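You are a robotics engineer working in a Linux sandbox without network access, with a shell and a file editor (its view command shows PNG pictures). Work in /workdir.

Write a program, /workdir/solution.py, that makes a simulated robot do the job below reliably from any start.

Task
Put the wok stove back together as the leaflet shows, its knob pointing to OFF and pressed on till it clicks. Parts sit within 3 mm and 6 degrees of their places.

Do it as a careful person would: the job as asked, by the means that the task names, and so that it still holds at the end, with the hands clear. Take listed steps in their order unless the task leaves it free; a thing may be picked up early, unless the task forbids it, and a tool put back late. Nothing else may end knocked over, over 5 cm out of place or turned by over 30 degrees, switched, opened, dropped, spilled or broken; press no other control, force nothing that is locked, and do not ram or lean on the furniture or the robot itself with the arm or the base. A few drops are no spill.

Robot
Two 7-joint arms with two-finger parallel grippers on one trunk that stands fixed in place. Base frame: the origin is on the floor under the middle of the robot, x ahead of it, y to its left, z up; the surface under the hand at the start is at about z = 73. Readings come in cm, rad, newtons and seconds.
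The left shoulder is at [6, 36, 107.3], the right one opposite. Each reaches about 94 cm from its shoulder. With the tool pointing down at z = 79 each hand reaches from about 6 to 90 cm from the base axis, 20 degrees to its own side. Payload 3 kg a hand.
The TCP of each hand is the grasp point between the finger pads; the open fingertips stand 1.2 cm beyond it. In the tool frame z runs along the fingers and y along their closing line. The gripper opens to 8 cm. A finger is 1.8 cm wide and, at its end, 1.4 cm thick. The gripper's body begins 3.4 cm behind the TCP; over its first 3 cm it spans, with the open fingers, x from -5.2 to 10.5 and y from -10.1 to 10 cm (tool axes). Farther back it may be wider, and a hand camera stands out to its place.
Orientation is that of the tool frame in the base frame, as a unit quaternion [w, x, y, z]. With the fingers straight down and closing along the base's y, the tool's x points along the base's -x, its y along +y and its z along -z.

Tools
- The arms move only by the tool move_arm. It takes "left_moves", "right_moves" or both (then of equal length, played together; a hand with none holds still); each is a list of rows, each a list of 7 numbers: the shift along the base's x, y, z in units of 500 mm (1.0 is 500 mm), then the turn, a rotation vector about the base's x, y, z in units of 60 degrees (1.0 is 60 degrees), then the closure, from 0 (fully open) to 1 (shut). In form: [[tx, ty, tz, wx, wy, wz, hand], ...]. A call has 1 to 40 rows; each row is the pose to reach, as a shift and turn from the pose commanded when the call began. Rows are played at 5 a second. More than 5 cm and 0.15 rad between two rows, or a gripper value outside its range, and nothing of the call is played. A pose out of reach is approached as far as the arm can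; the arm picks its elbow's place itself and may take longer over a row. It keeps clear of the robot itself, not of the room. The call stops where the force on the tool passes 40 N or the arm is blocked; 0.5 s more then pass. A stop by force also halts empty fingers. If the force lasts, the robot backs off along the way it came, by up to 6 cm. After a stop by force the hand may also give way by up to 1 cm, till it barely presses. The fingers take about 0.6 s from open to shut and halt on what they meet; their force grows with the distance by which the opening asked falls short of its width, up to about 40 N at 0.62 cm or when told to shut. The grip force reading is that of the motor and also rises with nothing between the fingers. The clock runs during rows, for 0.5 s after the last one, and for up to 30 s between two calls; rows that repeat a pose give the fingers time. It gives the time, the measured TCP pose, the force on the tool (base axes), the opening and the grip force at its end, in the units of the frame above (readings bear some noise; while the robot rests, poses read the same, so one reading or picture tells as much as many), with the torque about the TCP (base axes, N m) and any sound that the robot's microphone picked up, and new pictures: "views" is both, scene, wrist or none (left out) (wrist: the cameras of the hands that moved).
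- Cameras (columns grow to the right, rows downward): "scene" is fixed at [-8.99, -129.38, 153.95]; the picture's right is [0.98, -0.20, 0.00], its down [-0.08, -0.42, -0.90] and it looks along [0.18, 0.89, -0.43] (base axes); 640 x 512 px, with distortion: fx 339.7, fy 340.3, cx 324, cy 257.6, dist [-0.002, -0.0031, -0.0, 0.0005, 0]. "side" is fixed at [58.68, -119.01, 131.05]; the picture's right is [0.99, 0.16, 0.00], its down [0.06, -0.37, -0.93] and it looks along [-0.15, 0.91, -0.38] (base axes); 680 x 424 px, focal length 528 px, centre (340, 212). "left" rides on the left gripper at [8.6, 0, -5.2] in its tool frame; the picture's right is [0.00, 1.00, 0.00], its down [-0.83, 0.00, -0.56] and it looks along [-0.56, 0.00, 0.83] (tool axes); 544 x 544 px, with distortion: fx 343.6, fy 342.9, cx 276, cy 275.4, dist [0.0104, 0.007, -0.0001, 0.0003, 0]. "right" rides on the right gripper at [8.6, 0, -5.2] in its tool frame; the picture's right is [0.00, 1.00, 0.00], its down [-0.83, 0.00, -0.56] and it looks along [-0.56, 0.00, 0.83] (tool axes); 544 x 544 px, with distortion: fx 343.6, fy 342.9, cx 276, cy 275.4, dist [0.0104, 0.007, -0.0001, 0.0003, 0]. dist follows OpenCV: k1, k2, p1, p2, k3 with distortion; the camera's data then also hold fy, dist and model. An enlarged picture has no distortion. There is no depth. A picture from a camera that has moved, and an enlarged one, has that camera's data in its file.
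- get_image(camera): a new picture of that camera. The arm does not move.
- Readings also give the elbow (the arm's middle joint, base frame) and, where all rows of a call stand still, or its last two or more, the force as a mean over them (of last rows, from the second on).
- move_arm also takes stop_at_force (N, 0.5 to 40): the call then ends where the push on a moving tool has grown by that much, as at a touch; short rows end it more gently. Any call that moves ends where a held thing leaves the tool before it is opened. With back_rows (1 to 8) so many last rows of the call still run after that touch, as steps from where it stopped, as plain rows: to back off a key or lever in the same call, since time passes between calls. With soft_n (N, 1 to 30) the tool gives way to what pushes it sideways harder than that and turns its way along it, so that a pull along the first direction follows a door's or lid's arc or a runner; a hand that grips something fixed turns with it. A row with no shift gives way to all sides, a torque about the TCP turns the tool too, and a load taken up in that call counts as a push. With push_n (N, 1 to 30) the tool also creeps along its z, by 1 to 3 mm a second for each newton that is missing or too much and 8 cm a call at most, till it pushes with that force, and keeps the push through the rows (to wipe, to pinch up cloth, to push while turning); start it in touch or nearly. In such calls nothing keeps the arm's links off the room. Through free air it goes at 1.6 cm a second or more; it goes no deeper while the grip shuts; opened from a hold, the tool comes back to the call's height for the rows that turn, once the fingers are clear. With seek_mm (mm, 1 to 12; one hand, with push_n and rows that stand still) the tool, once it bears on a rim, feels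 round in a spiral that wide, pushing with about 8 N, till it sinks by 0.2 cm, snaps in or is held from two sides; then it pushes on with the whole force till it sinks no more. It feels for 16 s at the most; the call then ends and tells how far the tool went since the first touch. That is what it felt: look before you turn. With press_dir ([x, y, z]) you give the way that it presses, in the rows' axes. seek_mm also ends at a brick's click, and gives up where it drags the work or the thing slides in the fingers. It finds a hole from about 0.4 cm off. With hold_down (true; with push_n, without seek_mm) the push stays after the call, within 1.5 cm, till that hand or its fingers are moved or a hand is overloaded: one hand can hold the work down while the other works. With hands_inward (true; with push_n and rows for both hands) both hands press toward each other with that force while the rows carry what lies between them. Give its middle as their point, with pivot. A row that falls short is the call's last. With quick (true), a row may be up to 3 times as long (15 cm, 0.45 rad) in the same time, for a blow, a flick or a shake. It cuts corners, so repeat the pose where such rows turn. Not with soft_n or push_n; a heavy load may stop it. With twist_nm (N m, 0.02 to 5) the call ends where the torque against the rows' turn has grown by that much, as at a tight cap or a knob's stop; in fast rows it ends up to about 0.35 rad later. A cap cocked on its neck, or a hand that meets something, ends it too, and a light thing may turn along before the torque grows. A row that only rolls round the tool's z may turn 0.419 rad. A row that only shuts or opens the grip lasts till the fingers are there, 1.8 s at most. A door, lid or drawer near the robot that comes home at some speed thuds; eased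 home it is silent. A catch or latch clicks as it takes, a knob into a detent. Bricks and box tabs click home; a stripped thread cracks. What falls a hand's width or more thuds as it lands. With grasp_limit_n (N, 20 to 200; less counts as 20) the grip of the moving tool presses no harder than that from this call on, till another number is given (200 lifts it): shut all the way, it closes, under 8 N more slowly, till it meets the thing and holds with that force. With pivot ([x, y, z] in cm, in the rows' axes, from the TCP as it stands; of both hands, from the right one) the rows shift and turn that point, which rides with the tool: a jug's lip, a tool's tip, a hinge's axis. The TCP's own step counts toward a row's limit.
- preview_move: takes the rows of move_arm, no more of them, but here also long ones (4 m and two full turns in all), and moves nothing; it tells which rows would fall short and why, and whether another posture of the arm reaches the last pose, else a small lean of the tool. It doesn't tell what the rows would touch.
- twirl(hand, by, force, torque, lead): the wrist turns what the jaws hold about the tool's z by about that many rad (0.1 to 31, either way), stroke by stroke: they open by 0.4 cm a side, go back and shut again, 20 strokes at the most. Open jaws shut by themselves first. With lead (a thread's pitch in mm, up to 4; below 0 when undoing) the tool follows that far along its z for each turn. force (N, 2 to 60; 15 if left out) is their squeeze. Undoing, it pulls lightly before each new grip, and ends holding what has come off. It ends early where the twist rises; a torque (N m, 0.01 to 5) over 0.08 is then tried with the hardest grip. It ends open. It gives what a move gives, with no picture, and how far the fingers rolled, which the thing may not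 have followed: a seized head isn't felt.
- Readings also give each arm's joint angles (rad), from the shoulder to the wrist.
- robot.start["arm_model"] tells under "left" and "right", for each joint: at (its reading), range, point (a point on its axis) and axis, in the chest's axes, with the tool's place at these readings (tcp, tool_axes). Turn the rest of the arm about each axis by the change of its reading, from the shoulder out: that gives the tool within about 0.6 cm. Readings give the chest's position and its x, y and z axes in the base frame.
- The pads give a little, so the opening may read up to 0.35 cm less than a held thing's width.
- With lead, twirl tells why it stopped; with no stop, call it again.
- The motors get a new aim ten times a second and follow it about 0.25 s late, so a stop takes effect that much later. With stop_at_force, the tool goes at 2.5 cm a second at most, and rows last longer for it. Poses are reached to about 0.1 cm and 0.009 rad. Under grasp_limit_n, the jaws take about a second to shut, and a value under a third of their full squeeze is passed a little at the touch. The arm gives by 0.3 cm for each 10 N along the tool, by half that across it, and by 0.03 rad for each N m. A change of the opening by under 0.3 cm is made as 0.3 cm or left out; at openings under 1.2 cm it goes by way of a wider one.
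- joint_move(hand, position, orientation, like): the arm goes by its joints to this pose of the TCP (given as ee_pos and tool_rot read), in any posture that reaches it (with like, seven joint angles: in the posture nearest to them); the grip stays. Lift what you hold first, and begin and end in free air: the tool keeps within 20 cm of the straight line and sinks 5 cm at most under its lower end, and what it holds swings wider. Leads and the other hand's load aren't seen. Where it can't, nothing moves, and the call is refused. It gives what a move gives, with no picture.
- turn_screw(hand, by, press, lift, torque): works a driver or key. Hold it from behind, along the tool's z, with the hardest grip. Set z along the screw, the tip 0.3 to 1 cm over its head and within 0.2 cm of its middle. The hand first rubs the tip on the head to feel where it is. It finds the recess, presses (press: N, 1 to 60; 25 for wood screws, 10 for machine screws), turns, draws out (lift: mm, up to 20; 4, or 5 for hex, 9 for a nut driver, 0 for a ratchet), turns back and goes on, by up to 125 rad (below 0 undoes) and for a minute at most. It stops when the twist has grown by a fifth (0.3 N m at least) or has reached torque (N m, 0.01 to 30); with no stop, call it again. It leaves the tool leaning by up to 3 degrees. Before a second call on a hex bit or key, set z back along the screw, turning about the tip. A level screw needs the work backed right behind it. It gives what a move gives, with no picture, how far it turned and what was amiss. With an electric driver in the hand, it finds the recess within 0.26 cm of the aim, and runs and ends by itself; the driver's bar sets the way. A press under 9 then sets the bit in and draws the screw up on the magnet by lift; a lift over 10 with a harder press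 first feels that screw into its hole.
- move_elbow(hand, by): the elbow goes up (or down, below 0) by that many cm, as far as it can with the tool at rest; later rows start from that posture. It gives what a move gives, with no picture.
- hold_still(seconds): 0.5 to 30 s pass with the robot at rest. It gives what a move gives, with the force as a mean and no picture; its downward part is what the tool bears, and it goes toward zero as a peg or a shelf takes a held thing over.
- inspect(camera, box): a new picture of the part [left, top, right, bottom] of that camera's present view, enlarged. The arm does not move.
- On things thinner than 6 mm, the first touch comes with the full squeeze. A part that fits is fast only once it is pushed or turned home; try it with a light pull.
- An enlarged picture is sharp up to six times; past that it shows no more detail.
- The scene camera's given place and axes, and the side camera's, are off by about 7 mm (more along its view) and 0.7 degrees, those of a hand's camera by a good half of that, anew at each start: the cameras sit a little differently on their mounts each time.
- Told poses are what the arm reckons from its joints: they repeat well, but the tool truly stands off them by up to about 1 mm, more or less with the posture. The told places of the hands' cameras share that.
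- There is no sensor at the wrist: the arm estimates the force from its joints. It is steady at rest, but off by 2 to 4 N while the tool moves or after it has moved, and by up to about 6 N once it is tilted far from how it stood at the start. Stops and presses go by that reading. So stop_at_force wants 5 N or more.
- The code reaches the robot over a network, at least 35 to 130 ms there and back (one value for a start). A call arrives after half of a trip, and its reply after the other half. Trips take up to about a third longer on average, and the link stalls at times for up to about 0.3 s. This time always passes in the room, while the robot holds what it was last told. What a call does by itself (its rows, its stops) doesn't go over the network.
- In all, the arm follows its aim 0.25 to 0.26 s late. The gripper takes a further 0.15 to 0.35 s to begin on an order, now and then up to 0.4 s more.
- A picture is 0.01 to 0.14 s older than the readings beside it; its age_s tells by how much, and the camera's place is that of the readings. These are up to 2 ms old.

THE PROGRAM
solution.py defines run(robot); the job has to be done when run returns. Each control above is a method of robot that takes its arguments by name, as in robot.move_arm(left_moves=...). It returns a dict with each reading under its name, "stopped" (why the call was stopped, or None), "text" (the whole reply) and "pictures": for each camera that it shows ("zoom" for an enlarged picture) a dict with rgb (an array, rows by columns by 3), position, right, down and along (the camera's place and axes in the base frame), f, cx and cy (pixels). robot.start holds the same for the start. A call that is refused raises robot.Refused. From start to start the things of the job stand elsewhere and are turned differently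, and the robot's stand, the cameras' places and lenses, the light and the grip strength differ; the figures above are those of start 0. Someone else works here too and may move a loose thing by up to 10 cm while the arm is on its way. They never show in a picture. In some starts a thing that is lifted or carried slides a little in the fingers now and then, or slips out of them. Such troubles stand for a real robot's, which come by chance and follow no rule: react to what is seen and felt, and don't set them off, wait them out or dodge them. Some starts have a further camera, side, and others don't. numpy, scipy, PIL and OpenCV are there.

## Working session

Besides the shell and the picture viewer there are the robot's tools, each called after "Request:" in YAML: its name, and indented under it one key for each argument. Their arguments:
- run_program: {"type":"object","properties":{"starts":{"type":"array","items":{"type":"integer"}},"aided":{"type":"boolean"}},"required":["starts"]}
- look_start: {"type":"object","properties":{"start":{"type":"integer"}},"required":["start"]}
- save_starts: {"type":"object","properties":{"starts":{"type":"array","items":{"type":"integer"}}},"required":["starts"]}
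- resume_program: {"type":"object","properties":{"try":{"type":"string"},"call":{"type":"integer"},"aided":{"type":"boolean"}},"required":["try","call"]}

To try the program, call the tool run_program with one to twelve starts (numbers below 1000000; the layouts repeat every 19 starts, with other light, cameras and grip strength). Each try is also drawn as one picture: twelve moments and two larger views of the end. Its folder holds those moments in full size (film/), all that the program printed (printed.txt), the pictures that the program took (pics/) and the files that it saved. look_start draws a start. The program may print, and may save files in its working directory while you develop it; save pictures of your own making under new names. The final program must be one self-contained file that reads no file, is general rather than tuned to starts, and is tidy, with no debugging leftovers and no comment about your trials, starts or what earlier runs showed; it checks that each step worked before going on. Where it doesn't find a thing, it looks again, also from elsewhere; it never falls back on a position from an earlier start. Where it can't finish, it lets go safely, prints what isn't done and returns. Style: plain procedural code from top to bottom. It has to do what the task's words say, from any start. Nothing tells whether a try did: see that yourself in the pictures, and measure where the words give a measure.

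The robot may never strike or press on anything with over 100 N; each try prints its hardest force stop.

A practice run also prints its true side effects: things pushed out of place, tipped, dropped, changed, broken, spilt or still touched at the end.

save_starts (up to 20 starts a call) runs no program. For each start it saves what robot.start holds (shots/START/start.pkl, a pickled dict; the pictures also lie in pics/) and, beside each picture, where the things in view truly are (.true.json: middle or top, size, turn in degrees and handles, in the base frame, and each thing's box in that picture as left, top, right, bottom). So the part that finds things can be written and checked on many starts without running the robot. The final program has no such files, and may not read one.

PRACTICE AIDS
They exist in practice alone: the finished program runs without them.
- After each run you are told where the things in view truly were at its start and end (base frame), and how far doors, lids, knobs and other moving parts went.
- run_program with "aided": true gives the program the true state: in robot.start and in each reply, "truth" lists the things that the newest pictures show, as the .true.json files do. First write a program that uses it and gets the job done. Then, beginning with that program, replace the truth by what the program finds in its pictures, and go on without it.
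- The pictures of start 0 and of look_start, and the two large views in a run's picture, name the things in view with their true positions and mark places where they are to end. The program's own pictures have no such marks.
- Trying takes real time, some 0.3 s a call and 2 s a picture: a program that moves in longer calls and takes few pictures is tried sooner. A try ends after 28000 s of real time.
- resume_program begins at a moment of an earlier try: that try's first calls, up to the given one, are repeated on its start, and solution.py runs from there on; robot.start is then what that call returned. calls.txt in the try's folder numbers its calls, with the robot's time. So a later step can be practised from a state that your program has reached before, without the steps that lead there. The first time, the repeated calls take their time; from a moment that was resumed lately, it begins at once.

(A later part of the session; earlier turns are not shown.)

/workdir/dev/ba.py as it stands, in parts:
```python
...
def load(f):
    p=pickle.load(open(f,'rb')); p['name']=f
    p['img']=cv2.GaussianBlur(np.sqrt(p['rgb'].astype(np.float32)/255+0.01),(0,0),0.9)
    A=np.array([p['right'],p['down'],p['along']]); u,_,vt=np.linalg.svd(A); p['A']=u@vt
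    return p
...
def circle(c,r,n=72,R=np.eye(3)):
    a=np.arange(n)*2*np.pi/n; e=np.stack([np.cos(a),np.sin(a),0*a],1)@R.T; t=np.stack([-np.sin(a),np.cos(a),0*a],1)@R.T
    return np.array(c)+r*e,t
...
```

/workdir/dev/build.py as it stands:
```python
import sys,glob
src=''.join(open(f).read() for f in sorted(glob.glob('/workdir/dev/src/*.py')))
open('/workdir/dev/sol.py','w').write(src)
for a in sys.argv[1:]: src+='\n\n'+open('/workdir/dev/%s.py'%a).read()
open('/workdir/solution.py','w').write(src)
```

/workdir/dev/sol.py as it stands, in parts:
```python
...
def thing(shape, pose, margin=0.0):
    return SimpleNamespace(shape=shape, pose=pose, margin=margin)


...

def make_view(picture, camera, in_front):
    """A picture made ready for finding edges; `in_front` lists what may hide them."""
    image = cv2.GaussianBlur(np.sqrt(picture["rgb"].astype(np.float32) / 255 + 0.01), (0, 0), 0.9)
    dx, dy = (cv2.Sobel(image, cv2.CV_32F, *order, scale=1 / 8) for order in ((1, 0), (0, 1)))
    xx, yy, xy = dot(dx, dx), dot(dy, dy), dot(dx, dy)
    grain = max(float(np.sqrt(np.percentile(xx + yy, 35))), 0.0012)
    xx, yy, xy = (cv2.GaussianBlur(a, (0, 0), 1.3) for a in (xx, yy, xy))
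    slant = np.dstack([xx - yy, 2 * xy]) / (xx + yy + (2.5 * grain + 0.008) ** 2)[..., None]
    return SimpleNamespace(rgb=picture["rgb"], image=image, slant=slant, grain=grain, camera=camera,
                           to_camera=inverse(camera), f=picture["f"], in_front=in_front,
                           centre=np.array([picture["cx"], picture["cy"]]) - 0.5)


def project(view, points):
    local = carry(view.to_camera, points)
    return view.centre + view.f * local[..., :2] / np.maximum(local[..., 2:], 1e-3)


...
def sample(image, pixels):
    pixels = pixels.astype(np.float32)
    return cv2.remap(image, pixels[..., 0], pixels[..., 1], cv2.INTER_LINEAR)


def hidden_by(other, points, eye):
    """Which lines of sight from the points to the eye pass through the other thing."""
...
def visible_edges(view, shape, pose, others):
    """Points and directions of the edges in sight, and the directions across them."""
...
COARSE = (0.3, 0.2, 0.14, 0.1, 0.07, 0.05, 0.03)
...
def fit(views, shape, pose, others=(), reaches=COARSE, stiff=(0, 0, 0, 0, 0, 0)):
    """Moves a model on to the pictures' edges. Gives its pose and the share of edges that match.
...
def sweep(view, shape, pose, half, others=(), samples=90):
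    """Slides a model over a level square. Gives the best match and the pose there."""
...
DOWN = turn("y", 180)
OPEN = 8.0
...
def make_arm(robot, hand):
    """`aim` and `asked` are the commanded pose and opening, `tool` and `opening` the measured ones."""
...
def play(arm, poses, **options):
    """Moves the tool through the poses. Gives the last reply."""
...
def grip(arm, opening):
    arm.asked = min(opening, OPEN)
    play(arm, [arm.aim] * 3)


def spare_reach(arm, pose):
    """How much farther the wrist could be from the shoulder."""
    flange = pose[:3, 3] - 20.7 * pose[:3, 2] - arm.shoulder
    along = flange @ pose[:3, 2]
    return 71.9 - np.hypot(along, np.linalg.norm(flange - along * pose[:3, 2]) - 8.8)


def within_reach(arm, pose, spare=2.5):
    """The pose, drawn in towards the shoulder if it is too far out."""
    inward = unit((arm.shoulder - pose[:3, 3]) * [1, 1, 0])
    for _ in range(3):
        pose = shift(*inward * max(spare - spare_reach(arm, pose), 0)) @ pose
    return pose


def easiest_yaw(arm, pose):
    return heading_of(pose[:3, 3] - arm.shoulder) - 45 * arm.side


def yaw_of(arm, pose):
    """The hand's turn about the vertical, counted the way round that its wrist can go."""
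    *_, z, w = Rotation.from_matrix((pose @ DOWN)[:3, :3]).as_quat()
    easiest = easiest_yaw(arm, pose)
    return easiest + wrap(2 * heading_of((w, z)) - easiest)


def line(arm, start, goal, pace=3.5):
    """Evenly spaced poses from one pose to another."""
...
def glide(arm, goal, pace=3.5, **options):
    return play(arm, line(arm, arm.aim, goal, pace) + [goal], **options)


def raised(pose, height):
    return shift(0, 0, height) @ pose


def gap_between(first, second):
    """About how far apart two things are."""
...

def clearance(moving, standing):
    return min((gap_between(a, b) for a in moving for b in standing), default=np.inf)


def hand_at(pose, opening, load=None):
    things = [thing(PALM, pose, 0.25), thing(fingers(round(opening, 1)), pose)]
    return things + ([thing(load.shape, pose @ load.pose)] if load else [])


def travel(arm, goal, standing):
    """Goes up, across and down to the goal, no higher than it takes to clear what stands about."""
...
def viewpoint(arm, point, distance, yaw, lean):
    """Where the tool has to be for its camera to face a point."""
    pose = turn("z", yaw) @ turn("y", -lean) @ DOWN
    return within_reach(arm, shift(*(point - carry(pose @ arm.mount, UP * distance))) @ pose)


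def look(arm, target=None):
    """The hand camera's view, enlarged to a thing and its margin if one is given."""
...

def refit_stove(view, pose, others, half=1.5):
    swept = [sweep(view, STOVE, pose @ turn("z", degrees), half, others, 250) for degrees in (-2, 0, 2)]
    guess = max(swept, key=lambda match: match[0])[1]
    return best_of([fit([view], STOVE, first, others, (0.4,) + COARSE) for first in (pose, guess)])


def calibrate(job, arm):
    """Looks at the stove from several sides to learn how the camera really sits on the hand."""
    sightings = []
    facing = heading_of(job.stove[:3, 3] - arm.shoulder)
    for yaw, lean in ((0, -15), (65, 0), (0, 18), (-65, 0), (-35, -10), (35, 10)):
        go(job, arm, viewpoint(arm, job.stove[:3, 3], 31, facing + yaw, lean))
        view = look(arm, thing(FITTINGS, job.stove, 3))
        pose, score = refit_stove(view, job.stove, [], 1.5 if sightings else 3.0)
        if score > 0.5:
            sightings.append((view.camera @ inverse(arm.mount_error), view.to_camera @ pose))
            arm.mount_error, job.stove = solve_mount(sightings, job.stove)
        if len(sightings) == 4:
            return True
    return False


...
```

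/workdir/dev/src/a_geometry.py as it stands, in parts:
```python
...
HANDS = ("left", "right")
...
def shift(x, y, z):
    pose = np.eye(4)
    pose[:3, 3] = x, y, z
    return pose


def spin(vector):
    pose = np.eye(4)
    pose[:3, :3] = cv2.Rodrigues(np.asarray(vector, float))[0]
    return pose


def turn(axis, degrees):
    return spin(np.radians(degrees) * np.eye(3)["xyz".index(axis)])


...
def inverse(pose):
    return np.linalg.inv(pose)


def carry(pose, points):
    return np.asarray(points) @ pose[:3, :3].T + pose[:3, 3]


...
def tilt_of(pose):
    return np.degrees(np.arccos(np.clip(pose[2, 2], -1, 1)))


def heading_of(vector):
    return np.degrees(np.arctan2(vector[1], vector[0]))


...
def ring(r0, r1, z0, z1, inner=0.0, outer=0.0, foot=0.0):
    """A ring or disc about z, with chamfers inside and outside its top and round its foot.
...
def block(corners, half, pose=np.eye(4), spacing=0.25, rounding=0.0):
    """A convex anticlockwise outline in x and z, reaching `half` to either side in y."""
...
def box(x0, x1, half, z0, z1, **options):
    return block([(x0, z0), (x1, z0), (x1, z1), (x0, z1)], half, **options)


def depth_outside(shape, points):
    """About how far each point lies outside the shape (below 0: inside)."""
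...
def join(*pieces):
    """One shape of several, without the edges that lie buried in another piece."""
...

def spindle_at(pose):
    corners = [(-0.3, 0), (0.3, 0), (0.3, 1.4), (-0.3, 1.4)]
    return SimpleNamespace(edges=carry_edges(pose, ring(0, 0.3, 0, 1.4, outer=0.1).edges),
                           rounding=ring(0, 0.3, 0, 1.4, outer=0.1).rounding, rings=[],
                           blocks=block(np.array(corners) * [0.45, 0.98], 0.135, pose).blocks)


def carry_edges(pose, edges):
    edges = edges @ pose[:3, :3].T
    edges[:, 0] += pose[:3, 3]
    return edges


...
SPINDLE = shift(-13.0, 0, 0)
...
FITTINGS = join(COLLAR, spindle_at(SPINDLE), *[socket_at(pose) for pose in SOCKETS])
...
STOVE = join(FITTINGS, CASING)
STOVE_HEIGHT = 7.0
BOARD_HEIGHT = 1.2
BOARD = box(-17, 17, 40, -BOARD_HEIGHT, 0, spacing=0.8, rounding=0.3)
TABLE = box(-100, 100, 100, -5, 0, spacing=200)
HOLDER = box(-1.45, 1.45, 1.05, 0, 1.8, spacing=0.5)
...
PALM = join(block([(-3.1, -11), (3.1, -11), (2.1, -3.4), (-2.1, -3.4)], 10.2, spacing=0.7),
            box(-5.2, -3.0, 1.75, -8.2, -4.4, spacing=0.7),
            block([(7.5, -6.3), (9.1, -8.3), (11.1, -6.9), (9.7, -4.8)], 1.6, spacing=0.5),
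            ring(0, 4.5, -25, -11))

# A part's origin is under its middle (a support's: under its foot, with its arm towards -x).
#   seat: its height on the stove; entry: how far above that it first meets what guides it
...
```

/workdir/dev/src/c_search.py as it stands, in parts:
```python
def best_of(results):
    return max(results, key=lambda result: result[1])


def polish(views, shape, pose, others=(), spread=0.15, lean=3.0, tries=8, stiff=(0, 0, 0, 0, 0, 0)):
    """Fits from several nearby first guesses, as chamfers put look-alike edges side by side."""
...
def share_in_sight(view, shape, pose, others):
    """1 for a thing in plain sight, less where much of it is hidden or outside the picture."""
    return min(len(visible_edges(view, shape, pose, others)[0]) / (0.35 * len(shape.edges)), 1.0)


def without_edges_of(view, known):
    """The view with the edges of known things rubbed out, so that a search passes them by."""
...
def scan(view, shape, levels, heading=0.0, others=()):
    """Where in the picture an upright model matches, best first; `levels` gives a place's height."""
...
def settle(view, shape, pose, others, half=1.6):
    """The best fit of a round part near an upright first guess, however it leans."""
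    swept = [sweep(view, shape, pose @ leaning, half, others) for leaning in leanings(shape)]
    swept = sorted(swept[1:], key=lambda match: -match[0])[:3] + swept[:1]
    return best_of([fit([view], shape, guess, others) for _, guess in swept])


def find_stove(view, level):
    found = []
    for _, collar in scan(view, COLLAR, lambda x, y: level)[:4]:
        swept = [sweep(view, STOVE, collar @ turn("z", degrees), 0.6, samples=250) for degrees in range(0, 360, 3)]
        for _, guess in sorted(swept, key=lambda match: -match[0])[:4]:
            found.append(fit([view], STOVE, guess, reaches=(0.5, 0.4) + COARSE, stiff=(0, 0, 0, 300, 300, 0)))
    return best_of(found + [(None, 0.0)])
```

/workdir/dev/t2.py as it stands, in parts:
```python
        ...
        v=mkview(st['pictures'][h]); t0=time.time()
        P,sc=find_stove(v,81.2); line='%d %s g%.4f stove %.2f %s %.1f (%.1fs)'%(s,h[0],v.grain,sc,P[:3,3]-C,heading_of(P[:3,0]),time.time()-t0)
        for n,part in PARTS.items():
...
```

```bash
cd /workdir && python3 - <<'E'
p='dev/src/a_geometry.py'
s=open(p).read()
a=s.index('def spindle_at'); b=s.index('def carry_edges')
s=s[:a]+'''def spindle_at(pose):
    """A pin's edges, with a square core as its solid."""
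    pin = ring(0, 0.3, 0, 1.4, outer=0.1)
    return SimpleNamespace(edges=carry_edges(pose, pin.edges), rounding=pin.rounding, rings=[],
                           blocks=box(-0.135, 0.135, 0.135, 0, 1.37, pose=pose).blocks)


'''+s[b:]
a=s.index('# A part\'s origin')
s=s[:a]+'''# Room to keep out of, beyond the board's far edge, where the leaflet leans.
BEHIND_BOARD = block([(17, -BOARD_HEIGHT), (47, -BOARD_HEIGHT), (47, 40)], 70, spacing=200)


def part(name, shape, seats, entry, width, tips, wall=0.0, slack=0.8, grips=None, standing=None):
    """A part's origin is under its middle, or under a support's foot.

    seats: where it belongs on the stove; entry: how far above a seat it meets what guides it
    width: what the fingers close on; wall: how far off its middle that is
    tips: heights for the fingertips, best first; slack: how far the fingers open to let go
    grips: the hand's turns on it, if it matters which way it points in its seat
    standing: what shows of it while it stands in a holder
    """
    return SimpleNamespace(**locals())


PAN = part("drip pan", join(ring(3.1, 7.7, 0, 0.35, inner=0.12), ring(7.7, 8.2, 0, 1.7, outer=0.05)),
           [shift(0, 0, 0)], entry=1.6, width=0.56, tips=(0.6, 0.85), wall=7.92)
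BASE = part("burner base", join(ring(0, 1.95, 0, 1.5, foot=0.2), ring(0, 5.2, 1.5, 2.3, outer=0.05),
                                ring(0, 3.53, 2.3, 2.88, outer=0.15), ring(0, 1.1, 2.88, 4.7, outer=0.15)),
            [shift(0, 0, 0.1)], entry=1.5, width=2.2, tips=(3.1, 3.4))
FLAME_RING = part("flame ring", ring(3.6, 5.2, 0, 1.4, inner=0.09, outer=0.06),
                  [shift(0, 0, 2.4)], entry=0.6, width=1.7, tips=(0.66,), wall=4.34, slack=0.6)
RING_CAP = part("ring cap", join(ring(3.1, 3.5, 0, 0.7, foot=0.06), ring(3.1, 5.4, 0.7, 1.4, outer=0.06)),
                [shift(0, 0, 3.1)], entry=0.7, width=2.42, tips=(0.4, 0.7), wall=4.19, slack=0.34)
CROWN = part("burner crown", ring(1.15, 2.05, 0, 2.6, inner=0.125, outer=0.06, foot=0.06),
             [shift(0, 0, 2.98)], entry=1.82, width=4.1, tips=(1.68,))
CENTRE_CAP = part("centre cap", join(ring(0, 1.08, 0, 0.7, foot=0.15), ring(0, 2.35, 0.7, 1.6, outer=0.2)),
                  [shift(0, 0, 4.88)], entry=0.7, width=4.7, tips=(0.4, 0.75))
POST_AND_ARM = (block([(-0.9, 1.87), (1.6, 1.87), (1.6, 9.0), (0.65, 9.2), (-0.9, 8.6)], 0.5, rounding=0.06),
                block([(-4.0, 6.7), (-0.9, 6.3), (-0.9, 8.6), (-4.0, 7.4)], 0.5, rounding=0.06))
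SUPPORT = part("wok support", join(box(-0.9, 0.9, 0.5, 0, 1.87, spacing=0.14, rounding=0.06), *POST_AND_ARM),
               SOCKETS, entry=1.8, width=1.0, tips=(5.8, 6.5, 7.2), slack=1.0, grips=(0, 180),
               standing=join(*POST_AND_ARM))
# The knob's white pointer lies along its x; OFF is printed on the spindle's +y side.
KNOB = part("gas knob", ring(0, 1.9, 0, 2.4, outer=0.2),
            [SPINDLE @ turn("z", 90)], entry=1.4, width=3.8, tips=(0.7, 1.2), grips=range(0, 360, 10))
LEAFLET_ORDER = (PAN, BASE, FLAME_RING, RING_CAP, CROWN, CENTRE_CAP, SUPPORT, KNOB)
'''
open(p,'w').write(s)

p='dev/src/c_search.py'
s=open(p).read()
s+='''

def with_pointer(view, pose):
    """The knob's pose turned to its white pointer, or None if that doesn't show."""
    steps = np.arange(-1.6, 1.61, 0.04)
    spots = np.stack(np.meshgrid(steps, steps, 2.42), -1).reshape(-1, 3)
    spots = spots[np.hypot(spots[:, 0], spots[:, 1]) < 1.6]
    for other in view.in_front:
        spots = spots[~hidden_by(other, carry(pose, spots), view.camera[:3, 3])]
    if len(spots) < 1000:
        return None
    light = sample(view.image, project(view, carry(pose, spots))[None]).mean(2)[0]
    dark, white = np.percentile(light, (50, 98.5))
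    mark = spots[light > (dark + white) / 2, :2]
    spread, axes = np.linalg.eigh(np.cov(mark.T))
    if white < dark + 0.1 or spread[1] < 5 * spread[0]:
        return None
    return pose @ turn("z", heading_of(axes[:, 1] * np.sign(axes[:, 1] @ mark.mean(0))))


def measure(view, kind, guess, others, standing=False):
    """A part's pose near a guess, or None if it isn't there."""
    shape = standing and kind.standing or kind.shape
    pose, score = polish([view], shape, guess, others)
    if score < 0.72:
        second = polish([view], shape, settle(view, shape, guess, others)[0], others)
        pose, score = best_of([(pose, score + 0.02), second])
    if score < 0.55:
        return None
    return with_pointer(view, pose) if kind is KNOB else pose
'''
open(p,'w').write(s)
E
cat > dev/src/e_find.py <<'E'


# ---------------------------------------------------------------- finding things

TABLE_GUESS = 73.0
LEVEL = (0, 0, 300, 1e4, 1e4, 0)

# Points of the worktop to face, each with the hand's yaw and lean.
STATIONS = [(66, -22, 0, -15), (66, 22, 0, -15), (64, -1, 0, -15), (48, -38, 0, -25), (48, 38, 0, -25),
            (42, 1, 0, -30), (80, -12, 170, -35), (80, 12, -170, -35), (72, -45, 60, -15), (72, 45, -60, -15)]


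def pose_of(job, item):
    return job.stove @ item.seat if item.seated else item.pose


def scenery(job, without=None):
    """All that is known to stand about."""
    if job.stove is None:
        return []
    things = [thing(TABLE, raised(job.board, -BOARD_HEIGHT)), thing(BOARD, job.board), thing(STOVE, job.stove)]
    things += [thing(HOLDER, pose) for pose in job.holders]
    return things + [thing(item.kind.shape, pose_of(job, item)) for item in job.items
                     if pose_of(job, item) is not None and item is not without]


def screens(job, without=None):
    """The things that may hide a part."""
    return scenery(job, without)[2:]


def level_at(job, x, y):
    on_board = depth_outside(BOARD, carry(inverse(job.board), [[x, y, job.board[2, 3] - 0.5]]))[0] < 0
    return job.board[2, 3] - (0 if on_board else BOARD_HEIGHT)


def rest_pose(arm):
    return shift(40, 42 * arm.side, 108) @ DOWN


def go(job, arm, goal):
    """Takes a hand to a pose, once the other hand is out of its way."""
    standing = scenery(job) + ([] if job.board is None else [thing(BEHIND_BOARD, job.board)])
    for other in job.arms:
        if other is not arm and np.linalg.norm((other.aim - rest_pose(other))[:3, 3]) > 1:
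            travel(other, rest_pose(other), standing)
    return travel(arm, goal, standing)


def view_from(job, station):
    x, y, yaw, lean = station
    arm = next(arm for arm in job.arms if arm.side * y >= 0)
    if arm.asked < OPEN:
        grip(arm, OPEN)
    go(job, arm, viewpoint(arm, np.array([x, y, TABLE_GUESS]), 48, yaw, lean))
    return arm, look(arm)


def board_under(stove):
    return shift(*stove[:3, 3]) @ turn("z", heading_of(stove[:3, 0])) @ shift(-1.8, 0, -STOVE_HEIGHT)


def locate_stove(job):
    for station in STATIONS:
        _, view = view_from(job, station)
        pose, score = find_stove(view, TABLE_GUESS + BOARD_HEIGHT + STOVE_HEIGHT)
        if score > 0.5:
            job.stove, job.board = pose, board_under(pose)
            return
    raise Stuck("the stove was not found")


def refit_stove(view, pose, others, half=1.5):
    swept = [sweep(view, STOVE, pose @ turn("z", degrees), half, others, 250) for degrees in (-2, 0, 2)]
    guess = max(swept, key=lambda match: match[0])[1]
    return best_of([fit([view], STOVE, first, others, (0.4,) + COARSE) for first in (pose, guess)])


def solve_mount(sightings, stove):
    """The error of a camera's told pose, and the stove's pose, that agree with all its sightings."""
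    marks = FITTINGS.edges[::25, 0]

    def unpack(values):
        return shift(*values[:3]) @ spin(values[3:6]), stove @ shift(*values[6:9]) @ spin(values[9:])

    def misfit(values):
        error, pose = unpack(values)
        terms = [0.01 * values[:3], values[3:6], 10 * pose[2, :2]]
        for told, seen in sightings:
            expected, found = carry(inverse(told @ error) @ pose, marks), carry(seen, marks)
            terms.append((expected[:, :2] * found[:, 2:] / expected[:, 2:] - found[:, :2]).ravel())
        return np.concatenate(terms)

    return unpack(least_squares(misfit, np.zeros(12)).x)


def feel_plate(job, arm):
    """Pictures tell heights least well, so the shut fingertips touch the stove's plate lightly."""
    spot = job.stove @ shift(-8, 0, 1.2) @ DOWN
    grip(arm, 0)
    go(job, arm, raised(spot, 1.5))
    glide(arm, raised(spot, -0.35), 0.15)
    rise = (arm.tool - spot)[2, 3]
    glide(arm, raised(spot, 5))
    arm.mount_error = inverse(arm.mount) @ shift(0, 0, -rise) @ arm.mount @ arm.mount_error
    job.stove = raised(job.stove, rise)


def calibrate(job, arm):
    """Looks at the stove from several sides to learn how the camera really sits on the hand."""
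    sightings = []
    facing = heading_of(job.stove[:3, 3] - arm.shoulder)
    for yaw, lean in ((0, -20), (0, 20), (65, 0), (-65, 0), (-160, -30), (-110, -15), (-35, 10), (35, -10)):
        go(job, arm, viewpoint(arm, job.stove[:3, 3], 31, facing + yaw * arm.side, lean))
        view = look(arm, thing(FITTINGS, job.stove, 3))
        pose, score = refit_stove(view, job.stove, [], 1.5 if sightings else 3.0)
        if score > 0.5:
            sightings.append((view.camera @ inverse(arm.mount_error), view.to_camera @ pose))
            arm.mount_error, job.stove = solve_mount(sightings, job.stove)
        if len(sightings) == 5:
            feel_plate(job, arm)
            job.board = board_under(job.stove)
            return
    raise Stuck(f"the {arm.hand} hand's camera could not be checked against the stove")


def refit_board(job, view):
    guess = sweep(view, BOARD, job.board, 4, screens(job), 200)[1]
    pose, score = fit([view], BOARD, guess, screens(job), (0.5, 0.4, 0.3, 0.2, 0.15), LEVEL)
    if score > 0.5:
        job.board = pose


def sight(job, arm, item, guess):
    """Takes an enlarged picture round a guess. Gives the part's pose if it is seen to rest there."""
    view = look(arm, thing(item.kind.shape, guess, 2.0))
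    pose = measure(view, item.kind, guess, screens(job, item), standing=True)
    if pose is None or tilt_of(pose) > 42 or share_in_sight(view, item.kind.shape, pose, screens(job, item)) < 0.4:
        return None
    standing = [one for one in scenery(job, item) if one.shape is not HOLDER]
    return pose if abs(clearance([thing(item.kind.shape, pose)], standing)) < 0.5 else None


def hunt(job, arm, view, item):
    """Looks more closely at the likeliest places for a part in a wide view."""
    shape, others = item.kind.standing or item.kind.shape, screens(job)
    unexplained = without_edges_of(view, scenery(job)[1:])
    matches = scan(unexplained, shape, lambda x, y: level_at(job, x, y), heading_of(job.board[:3, 0]), others)
    free = [pose for match, pose in matches if match > 0.35 and clearance([thing(shape, pose)], others) > -0.8]
    for guess in free[:4]:
        item.pose = sight(job, arm, item, guess)
        if item.pose is not None:
            if item.kind is SUPPORT:
                job.holders.append(item.pose)
            return


def survey(job, station):
    """Forgets the loose parts that have left their places in this view, and seeks the missing ones."""
    arm, view = view_from(job, station)
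    refit_board(job, view)
    for item in job.items:
        shape, others = item.kind.standing or item.kind.shape, screens(job, item)
        if not item.seated and item.pose is not None and share_in_sight(view, shape, item.pose, others) == 1:
            if sweep(view, shape, item.pose, 0.5, others)[0] < 0.3:
                forget(item)
    missed = set()
    for item in job.items:
        if not item.seated and item.pose is None and item.kind.name not in missed:
            hunt(job, arm, view, item)
            if item.pose is None:
                missed.add(item.kind.name)


def forget(item):
    item.last_seen, item.pose = item.pose[:2, 3], None


def locate(job, item):
    """Surveys from one station after another, nearest to the part's last place first."""
    for station in sorted(STATIONS, key=lambda place: np.linalg.norm(place[:2] - item.last_seen)):
        if item.pose is None:
            survey(job, station)
    if item.pose is None:
        raise Stuck(f"the {item.kind.name} was not found")
E
cat > dev/src/f_plan.py <<'E'


# ---------------------------------------------------------------- planning

SPINS = range(0, 360, 15)
APPROACH_SLACK = 1.3


def grasps(kind):
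    """Each way to hold a part: its cost and the tool's pose on the part, best first."""
    ways = []
    for lean in (0, -10, 10, -20, 20, -30, 30, -40):
        reach_down = 1.2 * np.cos(np.radians(lean)) + 0.9 * abs(np.sin(np.radians(lean)))
        for rank, tips in enumerate(kind.tips):
            cost = rank + max(lean / 7, -lean / 10) * (2 if kind.wall else 1)
            for side in sorted({kind.wall, -kind.wall}):
                hold = shift(0, side, tips + reach_down) @ turn("y", -lean) @ DOWN
                ways += [(cost, turn("z", degrees) @ hold) for degrees in kind.grips or (0,)]
    return sorted(ways, key=lambda way: way[0])


def strain(arm, pose, before):
    """What a pose costs the arm in reach, in the wrist's twist and in turning from the pose before."""
    reach = min(spare_reach(arm, pose), spare_reach(arm, raised(pose, 5)))
    yaw = yaw_of(arm, pose)
    twist = abs(yaw - easiest_yaw(arm, pose))
    if reach < 0.4 or twist > 150:
        return np.inf
    across = max(-arm.side * pose[1, 3] - 12, 0)
    return max(3 - reach, 0) ** 2 + max(twist - 115, 0) / 20 + abs(yaw - yaw_of(arm, before)) / 150 + across / 4


def crowding(job, item, pose, opening, wanted):
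    """What a pose costs by taking the hand nearer than `wanted` to other things."""
    hand = hand_at(pose, opening) + hand_at(raised(pose, 2.5), opening)[1:]
    standing = scenery(job, item)
    if clearance(hand, standing) < 0.12:
        return np.inf
    beside = clearance([thing(one.shape, raised(one.pose, 0.6), one.margin) for one in hand], standing)
    behind = clearance(hand, [thing(BEHIND_BOARD, job.board)])
    return 5 * max(wanted - beside, 0) + 3 * max(1.5 - behind, 0)


def best_pose(job, arm, item, place, grasp, slack, before, limit=np.inf):
    """The cheapest pose of the tool for a grasp on a part at a place, with its cost."""
    poses = [place @ turn("z", degrees) @ grasp for degrees in ((0,) if item.kind.grips else SPINS)]
    best = np.inf, None
    for cost, pose in sorted(((strain(arm, pose, before), pose) for pose in poses), key=lambda way: way[0]):
        if cost >= min(best[0], limit):
            break
        cost += crowding(job, item, pose, item.kind.width + slack, 0.8)
        if cost < best[0] - 0.05:
            best = cost, pose
    return best


def plan_move(job, item, seat):
    """The best hand and grasp to take a part from where it is to a seat, or None."""
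    best, limit = None, 40.0
    for own_cost, grasp in grasps(item.kind):
        if own_cost >= limit or gap_between(thing(PALM, grasp), thing(item.kind.shape, np.eye(4))) < 0.4:
            continue
        for arm in job.arms:
            cost, pick = best_pose(job, arm, item, item.pose, grasp, APPROACH_SLACK, arm.aim, limit - own_cost)
            if own_cost + cost < limit:
                cost += own_cost
                cost += best_pose(job, arm, item, job.stove @ seat, grasp, item.kind.slack, pick, limit - cost)[0]
                if cost < limit:
                    best, limit = SimpleNamespace(arm=arm, grasp=inverse(item.pose) @ pick, cost=cost), cost
    return best
E
cat > dev/src/g_work.py <<'E'


# ---------------------------------------------------------------- handling the parts

class Stuck(Exception):
    """The job can't go on."""


def lifted_off(pose, grasp, height):
    """A grasp's pose, backed off along the part's own axis."""
    return pose @ shift(0, 0, height) @ grasp


def pick_up(job, item, seat):
    """Closes in on a part, measuring it anew on the way, and lifts it. Gives the arm that holds it."""
    for height in (11, 4):
        plan = plan_move(job, item, seat)
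        if plan is None:
            raise Stuck(f"there is no way to take hold of the {item.kind.name}")
        arm = plan.arm
        grip(arm, item.kind.width + APPROACH_SLACK if height < 5 else OPEN)
        go(job, arm, within_reach(arm, lifted_off(item.pose, plan.grasp, height), 0.4))
        pose = sight(job, arm, item, item.pose)
        if pose is None:
            forget(item)
            return None
        item.pose = pose
    above, goal = lifted_off(item.pose, plan.grasp, 3), item.pose @ plan.grasp
    glide(arm, above)
    glide(arm, goal, 0.4, stop_at_force=10)
    if np.linalg.norm((arm.tool - goal)[:3, 3]) < 0.35:
        grip(arm, 0)
        if abs(arm.opening - item.kind.width) < 0.45:
            arm.load = thing(item.kind.shape, inverse(arm.tool) @ item.pose)
            forget(item)
            glide(arm, raised(arm.aim, 2.5), 0.6)
            return arm
        grip(arm, item.kind.width + APPROACH_SLACK)
    glide(arm, above, 1)
    return None


def still_holds(arm, item):
    return arm.opening > item.kind.width - 0.45


def measure_load(job, arm, item):
    """Measures how the part sits in the fingers and, in the same camera, where the stove is."""
    guess = arm.tool @ arm.load.pose
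    pose = measure(look(arm, thing(item.kind.shape, guess, 1.5)), item.kind, guess, [])
    if pose is not None:
        arm.load.pose = inverse(arm.tool) @ pose
    others = screens(job)[1:] + [thing(item.kind.shape, arm.tool @ arm.load.pose, 0.15)]
    stove, score = refit_stove(look(arm), job.stove, others, 0.6)
    if score > 0.5:
        job.stove = stove
    return pose is not None


def steer(arm, goal, point):
    """Brings a point that rides with the tool to its goal more exactly than the joints' friction would."""
    glide(arm, goal, 0.5)
    for _ in range(4):
        miss = (carry(goal, point) - carry(arm.tool, point)) * [1, 1, 0]
        if np.linalg.norm(miss) < 0.02:
            break
        play(arm, [shift(*0.6 * miss) @ arm.aim] * 2)


def hover(job, arm, item, seat):
    """Holds the part over a seat till it is measured to be in line. Gives the tool's pose for the seat."""
    kind, place = item.kind, job.stove @ seat
    for looks in range(5):
        held = inverse(place) @ arm.tool @ arm.load.pose
        place = job.stove @ seat @ turn("z", 0 if kind.grips else heading_of(held[:3, 0]))
        _, goal = best_pose(job, arm, item, place, inverse(arm.load.pose), kind.slack, arm.aim)
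        if goal is None:
            return None
        over = raised(goal, kind.entry + 1.0)
        if looks and np.linalg.norm((over - arm.tool)[:3, 3]) < 0.5 and tilt_of(inverse(over) @ arm.tool) < 3:
            return goal
        place = job.stove @ seat
        go(job, arm, raised(over, 0.5))
        glide(arm, over)
        if not still_holds(arm, item):
            return None
        measure_load(job, arm, item)
    return None


def lower(arm, item, goal):
    """Lowers the part into its seat. Gives how far short of it the part stopped."""
    steer(arm, raised(goal, item.kind.entry + 0.25), arm.load.pose[:3, 3])
    glide(arm, raised(arm.aim, -item.kind.entry - 0.35), 0.15, stop_at_force=9)
    return (arm.tool @ arm.load.pose - goal @ arm.load.pose)[2, 3]


def let_go(arm, item):
    grip(arm, item.kind.width + item.kind.slack)
    item.pose, arm.load = arm.tool @ arm.load.pose, None
    glide(arm, raised(arm.aim, 4), 0.8)
    grip(arm, OPEN)
    glide(arm, raised(arm.aim, 3))


def press_home(arm, item, goal):
    for depth in (0.2, 0.4, 0.6, 0.8, 1.0):
        reply = glide(arm, raised(goal, -depth), 0.1)
        print(depth, (arm.tool - goal)[2, 3], reply[arm.hand + "_force"], reply["stopped"], reply["text"][-300:])
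        if "click" in reply["text"]:
            break
    glide(arm, arm.tool, 0.3)


def put_down(job, arm, item, seat):
    """Sets the held part into a seat and lets go."""
    for _ in range(4):
        goal = hover(job, arm, item, seat)
        if goal is None:
            break
        short = lower(arm, item, goal)
        if item.kind is KNOB and short < 1.0:
            press_home(arm, item, goal)
            short = 0
        if short < 0.2:
            return let_go(arm, item)
        glide(arm, raised(goal, item.kind.entry + 1.0), 0.5)
    if still_holds(arm, item):
        raise Stuck(f"the {item.kind.name} would not go into its seat")
    item.last_seen, arm.load = arm.tool[:2, 3], None


def is_seated(job, item):
    off = inverse(job.stove @ item.seat) @ item.pose
    turned = abs(heading_of(off[:3, 0])) if item.kind.grips else 0
    return np.linalg.norm(off[:3, 3]) < 0.28 and tilt_of(off) < 4 and turned < 4


def install(job, item):
    for _ in range(8):
        locate(job, item)
        arm = pick_up(job, item, item.seat)
        if arm:
            put_down(job, arm, item, item.seat)
            if item.pose is not None:
                pose = sight(job, arm, item, item.pose)
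                if pose is None:
                    forget(item)
                else:
                    item.pose = pose
                    if is_seated(job, item):
                        item.seated = True
                        return
    raise Stuck(f"the {item.kind.name} would not stay in its seat")


def run(robot):
    items = [SimpleNamespace(kind=kind, seat=seat, pose=None, seated=False, last_seen=np.array([66.0, 0.0]))
             for kind in LEAFLET_ORDER for seat in kind.seats]
    job = SimpleNamespace(arms=[make_arm(robot, hand) for hand in ("right", "left")],
                          stove=None, board=None, holders=[], items=items)
    try:
        locate_stove(job)
        for arm, station in zip(job.arms, STATIONS):
            calibrate(job, arm)
            survey(job, station)
        for item in items:
            install(job, item)
    except Stuck as trouble:
        print("Not done:", trouble)
    for arm in job.arms:
        go(job, arm, rest_pose(arm))
E
cat > dev/debug.py <<'E'
import pickle,time,functools
np.set_printoptions(precision=2,suppress=True,linewidth=190)
DBG=SimpleNamespace(n=0,calls=0,job=None,clock=0,save=True,force=0)
def _say(*a): print('[%d %.0fs]'%(DBG.calls,DBG.clock),*a)
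def _p(P): return 'None' if P is None else '%s t%.1f h%.1f'%(P[:3,3],tilt_of(P),heading_of(P[:3,0]))
def _draw(view,items,name):
    im=(255*(view.rgb/255.)**(1/1.3)).astype(np.uint8)
    for shape,pose,others in items:
        for u in project(view,visible_edges(view,shape,pose,others)[0]):
            cv2.circle(im,(int(u[0]*16),int(u[1]*16)),12,(0,255,0),-1,cv2.LINE_AA,4)
    cv2.imwrite('d%03d_%s.jpg'%(DBG.calls,name.replace(' ','_')),im[::-1,::-1,::-1])
def _wrap(name):
    def deco(f):
        old=globals()[name]
        globals()[name]=lambda *a,**k: f(old,*a,**k)
    return deco
class _Robot:
    def __init__(s,r): s.r=r; s.start=r.start; s.Refused=r.Refused
    def __getattr__(s,n):
        f=getattr(s.r,n)
        def g(**k):
            r=f(**k); DBG.calls+=1; DBG.clock=r.get('clock',DBG.clock)
            if r.get('stopped') : _say('STOP',r['stopped'],{h:r[h+'_force'] for h in HANDS if h+'_moves' in k})
            for key in r:
                if 'sound' in key or 'hear' in key: _say('SOUND',key,r[key])
            return r
        return g
@_wrap('run')
def _(old,robot): t=time.process_time(); old(_Robot(robot)); _say('cpu',round(time.process_time()-t))
@_wrap('make_view')
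def _(old,picture,camera,in_front):
    v=old(picture,camera,in_front); v.raw=(picture,camera,in_front[0].pose); return v
@_wrap('polish')
def _(old,*a,**k):
    r=old(*a,**k); DBG.scores.append(round(r[1],2)); DBG.poses.append(r); return r
@_wrap('measure')
def _(old,view,kind,guess,others,**k):
    DBG.scores=[]; DBG.poses=[]; r=old(view,kind,guess,others,**k)
    P=best_of(DBG.poses)[0] if r is None else r
    _say('  measure',kind.name,DBG.scores,'OK' if r is not None else 'NO',_p(P),'moved',(P-guess)[:3,3],'%.1fdeg'%tilt_of(inverse(guess)@P))
    _draw(view,[(k.get('standing') and kind.standing or kind.shape,P,others)],kind.name)
    return r
@_wrap('refit_stove')
def _(old,view,pose,others,half=1.5):
    r=old(view,pose,others,half)
    if others: _say('  stove %.2f'%r[1],_p(r[0]),'moved',(r[0]-pose)[:3,3]); _draw(view,[(STOVE,r[0],others)],'stove')
    return r
@_wrap('calibrate')
def _(old,job,arm): DBG.job=job; old(job,arm); _say('calibrated',arm.hand,_p(job.stove),arm.mount_error[:3,3])
@_wrap('survey')
def _(old,job,station): _say('survey',station); old(job,station); _say('missing',[i.kind.name for i in job.items if i.pose is None])
@_wrap('plan_move')
def _(old,job,item,seat,*a):
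    t=time.process_time(); r=old(job,item,seat,*a)
    if r is None: _say('plan',item.kind.name,None)
    else:
        P=item.pose@r.grasp
        _say('plan',item.kind.name,r.arm.hand,'cost %.1f yaw %.0f lean %.0f'%(r.cost,yaw_of(r.arm,P),180-tilt_of(r.grasp)),r.grasp[:3,3],'reach %.1f (%.1fs)'%(spare_reach(r.arm,P),time.process_time()-t))
    return r
@_wrap('pick_up')
def _(old,job,item,*a):
    r=old(job,item,*a); _say('PICKED' if r else 'PICK FAILED',item.kind.name,r and r.opening); return r
@_wrap('lower')
def _(old,arm,item,goal,*a):
    r=old(arm,item,goal,*a); _say('lower short %.2f'%r,'off',(inverse(goal@arm.load.pose)@arm.tool@arm.load.pose)[:3,3],'yaw %.0f reach %.1f'%(yaw_of(arm,goal),spare_reach(arm,goal))); return r
@_wrap('is_seated')
def _(old,job,item,*a):
    r=old(job,item,*a); _say('SEATED' if r else 'NOT SEATED',item.kind.name,_p(inverse(job.stove@item.seat)@item.pose)); return r
E
python3 dev/build.py debug && cd dev && python3 -c "import sol"
```

```text
(no output)
```

Request:
run_program:
  starts: [0]

```text
start 0: the program ran to its end; ended at 188 s after 117 calls; force stops 0; side effects: none; picture: runs/012_start0/film.png
truly, at the start (base frame, cm): drip pan middle [78.1, 34.7, 75.0], turned -81.0 degrees; burner base middle [77.8, -22.5, 76.5], turned -90.0 degrees; flame ring middle [77.8, -35.5, 74.9], turned -90.0 degrees; ring cap middle [63.8, -35.5, 74.9], turned -90.0 degrees; burner crown middle [67.7, -23.9, 75.5], turned -13.0 degrees; centre cap middle [49.0, -16.9, 74.0], turned 98.0 degrees; wok support middle [58.6, 34.0, 78.8], turned 0.0 degrees; wok support middle [58.6, 28.5, 78.8], turned 0.0 degrees; wok support middle [58.6, 23.0, 78.8], turned 0.0 degrees; wok support middle [58.6, 17.5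, 78.8], turned 0.0 degrees; gas knob middle [46.9, -31.5, 74.2], turned 93.0 degrees; wok stove middle [67.9, -2.0, 78.6], turned -90.0 degrees; stove leaflet middle [94.3, -32.0, 86.3], turned -90.0 degrees; blue draining board middle [67.3, -2.0, 74.5], turned -90.0 degrees
truly, at the end (base frame, cm): drip pan middle [69.0, -1.9, 82.0], turned -77.0 degrees; burner base middle [69.1, -1.9, 83.6], turned -89.0 degrees; flame ring middle [77.8, -35.5, 74.9], turned -90.0 degrees; ring cap middle [63.8, -35.5, 74.9], turned -90.0 degrees; burner crown middle [67.7, -23.9, 75.5], turned -13.0 degrees; centre cap middle [49.0, -16.9, 74.0], turned 98.0 degrees; wok support middle [58.6, 34.0, 78.8], turned 0.0 degrees; wok support middle [58.6, 28.5, 78.8], turned 0.0 degrees; wok support middle [58.6, 23.0, 78.8], turned 0.0 degrees; wok support middle [58.6, 17.5, 78.8], turned 0.0 degrees; gas knob middle [46.9, -31.5, 74.2], turned 93.0 degrees
 [69.07 -2.08 81.27] t0.1 h-0.2 [ 0.16 -0.04 -0.74]
[53 93s] survey (66, 22, 0, -15)
[57 98s]   measure drip pan [0.68, 0.69] OK [78.19 34.54 74.21] t0.1 h1.1 moved [-0.05  0.3  -0.06] 0.1deg
[58 98s]   measure wok support [0.83] OK [59.29 23.17 74.76] t3.6 h0.4 moved [-0.39  0.44  0.5 ] 3.6deg
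[59 98s]   measure wok support [0.7, 0.7] OK [59.68 33.79 73.88] t2.3 h-0.3 moved [-0.   -0.1  -0.38] 2.3deg
[60 98s]   measure wok support [0.78] OK [59.63 17.41 73.96] t1.5 h-0.4 moved [-0.05 -0.16 -0.3 ] 1.5deg
[60 98s] missing []
[60 98s] plan drip pan left cost 0.0 yaw 1 lean 0 [0.   7.92 1.8 ] reach 7.5 (0.1s)
[63 106s]   measure drip pan [0.66, 0.66] OK [78.04 34.63 74.22] t0.0 h-0.0 moved [-0.15  0.09  0.01] 0.2deg
[63 106s] plan drip pan left cost 0.0 yaw -0 lean 0 [0.   7.92 1.8 ] reach 7.5 (0.1s)
[66 111s]   measure drip pan [0.62, 0.62] OK [78.03 34.61 74.24] t0.2 h1.1 moved [-0.01 -0.02  0.02] 0.2deg
[70 118s] PICKED drip pan 0.29
[73 123s]   measure drip pan [0.6, 0.6] OK [69.48 -2.23 83.86] t0.3 h5.9 moved [ 0.41 -0.1  -0.02] 0.4deg
[74 123s]   stove 0.77 [69.   -2.07 81.3 ] t1.1 h-0.0 moved [-0.07  0.02  0.03]
[77 126s]   measure drip pan [0.55, 0.56] OK [69.09 -2.07 83.8 ] t0.6 h6.9 moved [ 0.1   0.03 -0.11] 0.9deg
[78 126s]   stove 0.80 [68.98 -2.03 81.29] t1.1 h-0.1 moved [-0.02  0.04 -0.01]
[84 135s] lower short 0.10 off [ 0.02 -0.    0.1 ] yaw 1 reach 11.4
[89 141s]   measure drip pan [0.7, 0.71] OK [68.96 -2.03 81.28] t0.1 h7.3 moved [-0.06 -0.01 -0.07] 0.8deg
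[89 141s] SEATED drip pan [-0.03  0.   -0.01] t1.0 h7.5
[89 141s] plan burner base right cost 0.0 yaw 0 lean 0 [ 0.  -0.   4.3] reach 7.0 (0.0s)
[93 151s]   measure burner base [0.84] OK [ 77.85 -22.54  74.29] t0.1 h0.0 moved [-0.13 -0.19  0.06] 0.1deg
[93 151s] plan burner base right cost 0.0 yaw 0 lean 0 [ 0.  -0.   4.3] reach 7.1 (0.0s)
[96 155s]   measure burner base [0.82] OK [ 77.84 -22.53  74.31] t0.1 h0.3 moved [-0.01  0.01  0.01] 0.0deg
[100 162s] PICKED burner base 2.16
[103 166s]   measure burner base [0.83] OK [68.98 -2.08 83.9 ] t1.2 h1.1 moved [0.01 0.03 0.01] 0.2deg
[104 166s]   stove 0.91 [69.12 -2.   81.3 ] t0.1 h0.4 moved [0.13 0.03 0.01]
[110 174s] lower short 0.05 off [0.03 0.08 0.05] yaw 1 reach 8.9
[115 181s]   measure burner base [0.84] OK [69.17 -1.97 81.38] t0.2 h1.9 moved [ 0.05 -0.04  0.07] 0.2deg
[115 181s] SEATED burner base [ 0.06  0.03 -0.02] t0.1 h1.5
[115 181s] plan flame ring None
Not done: there is no way to take hold of the flame ring
[117 188s] cpu 23
```

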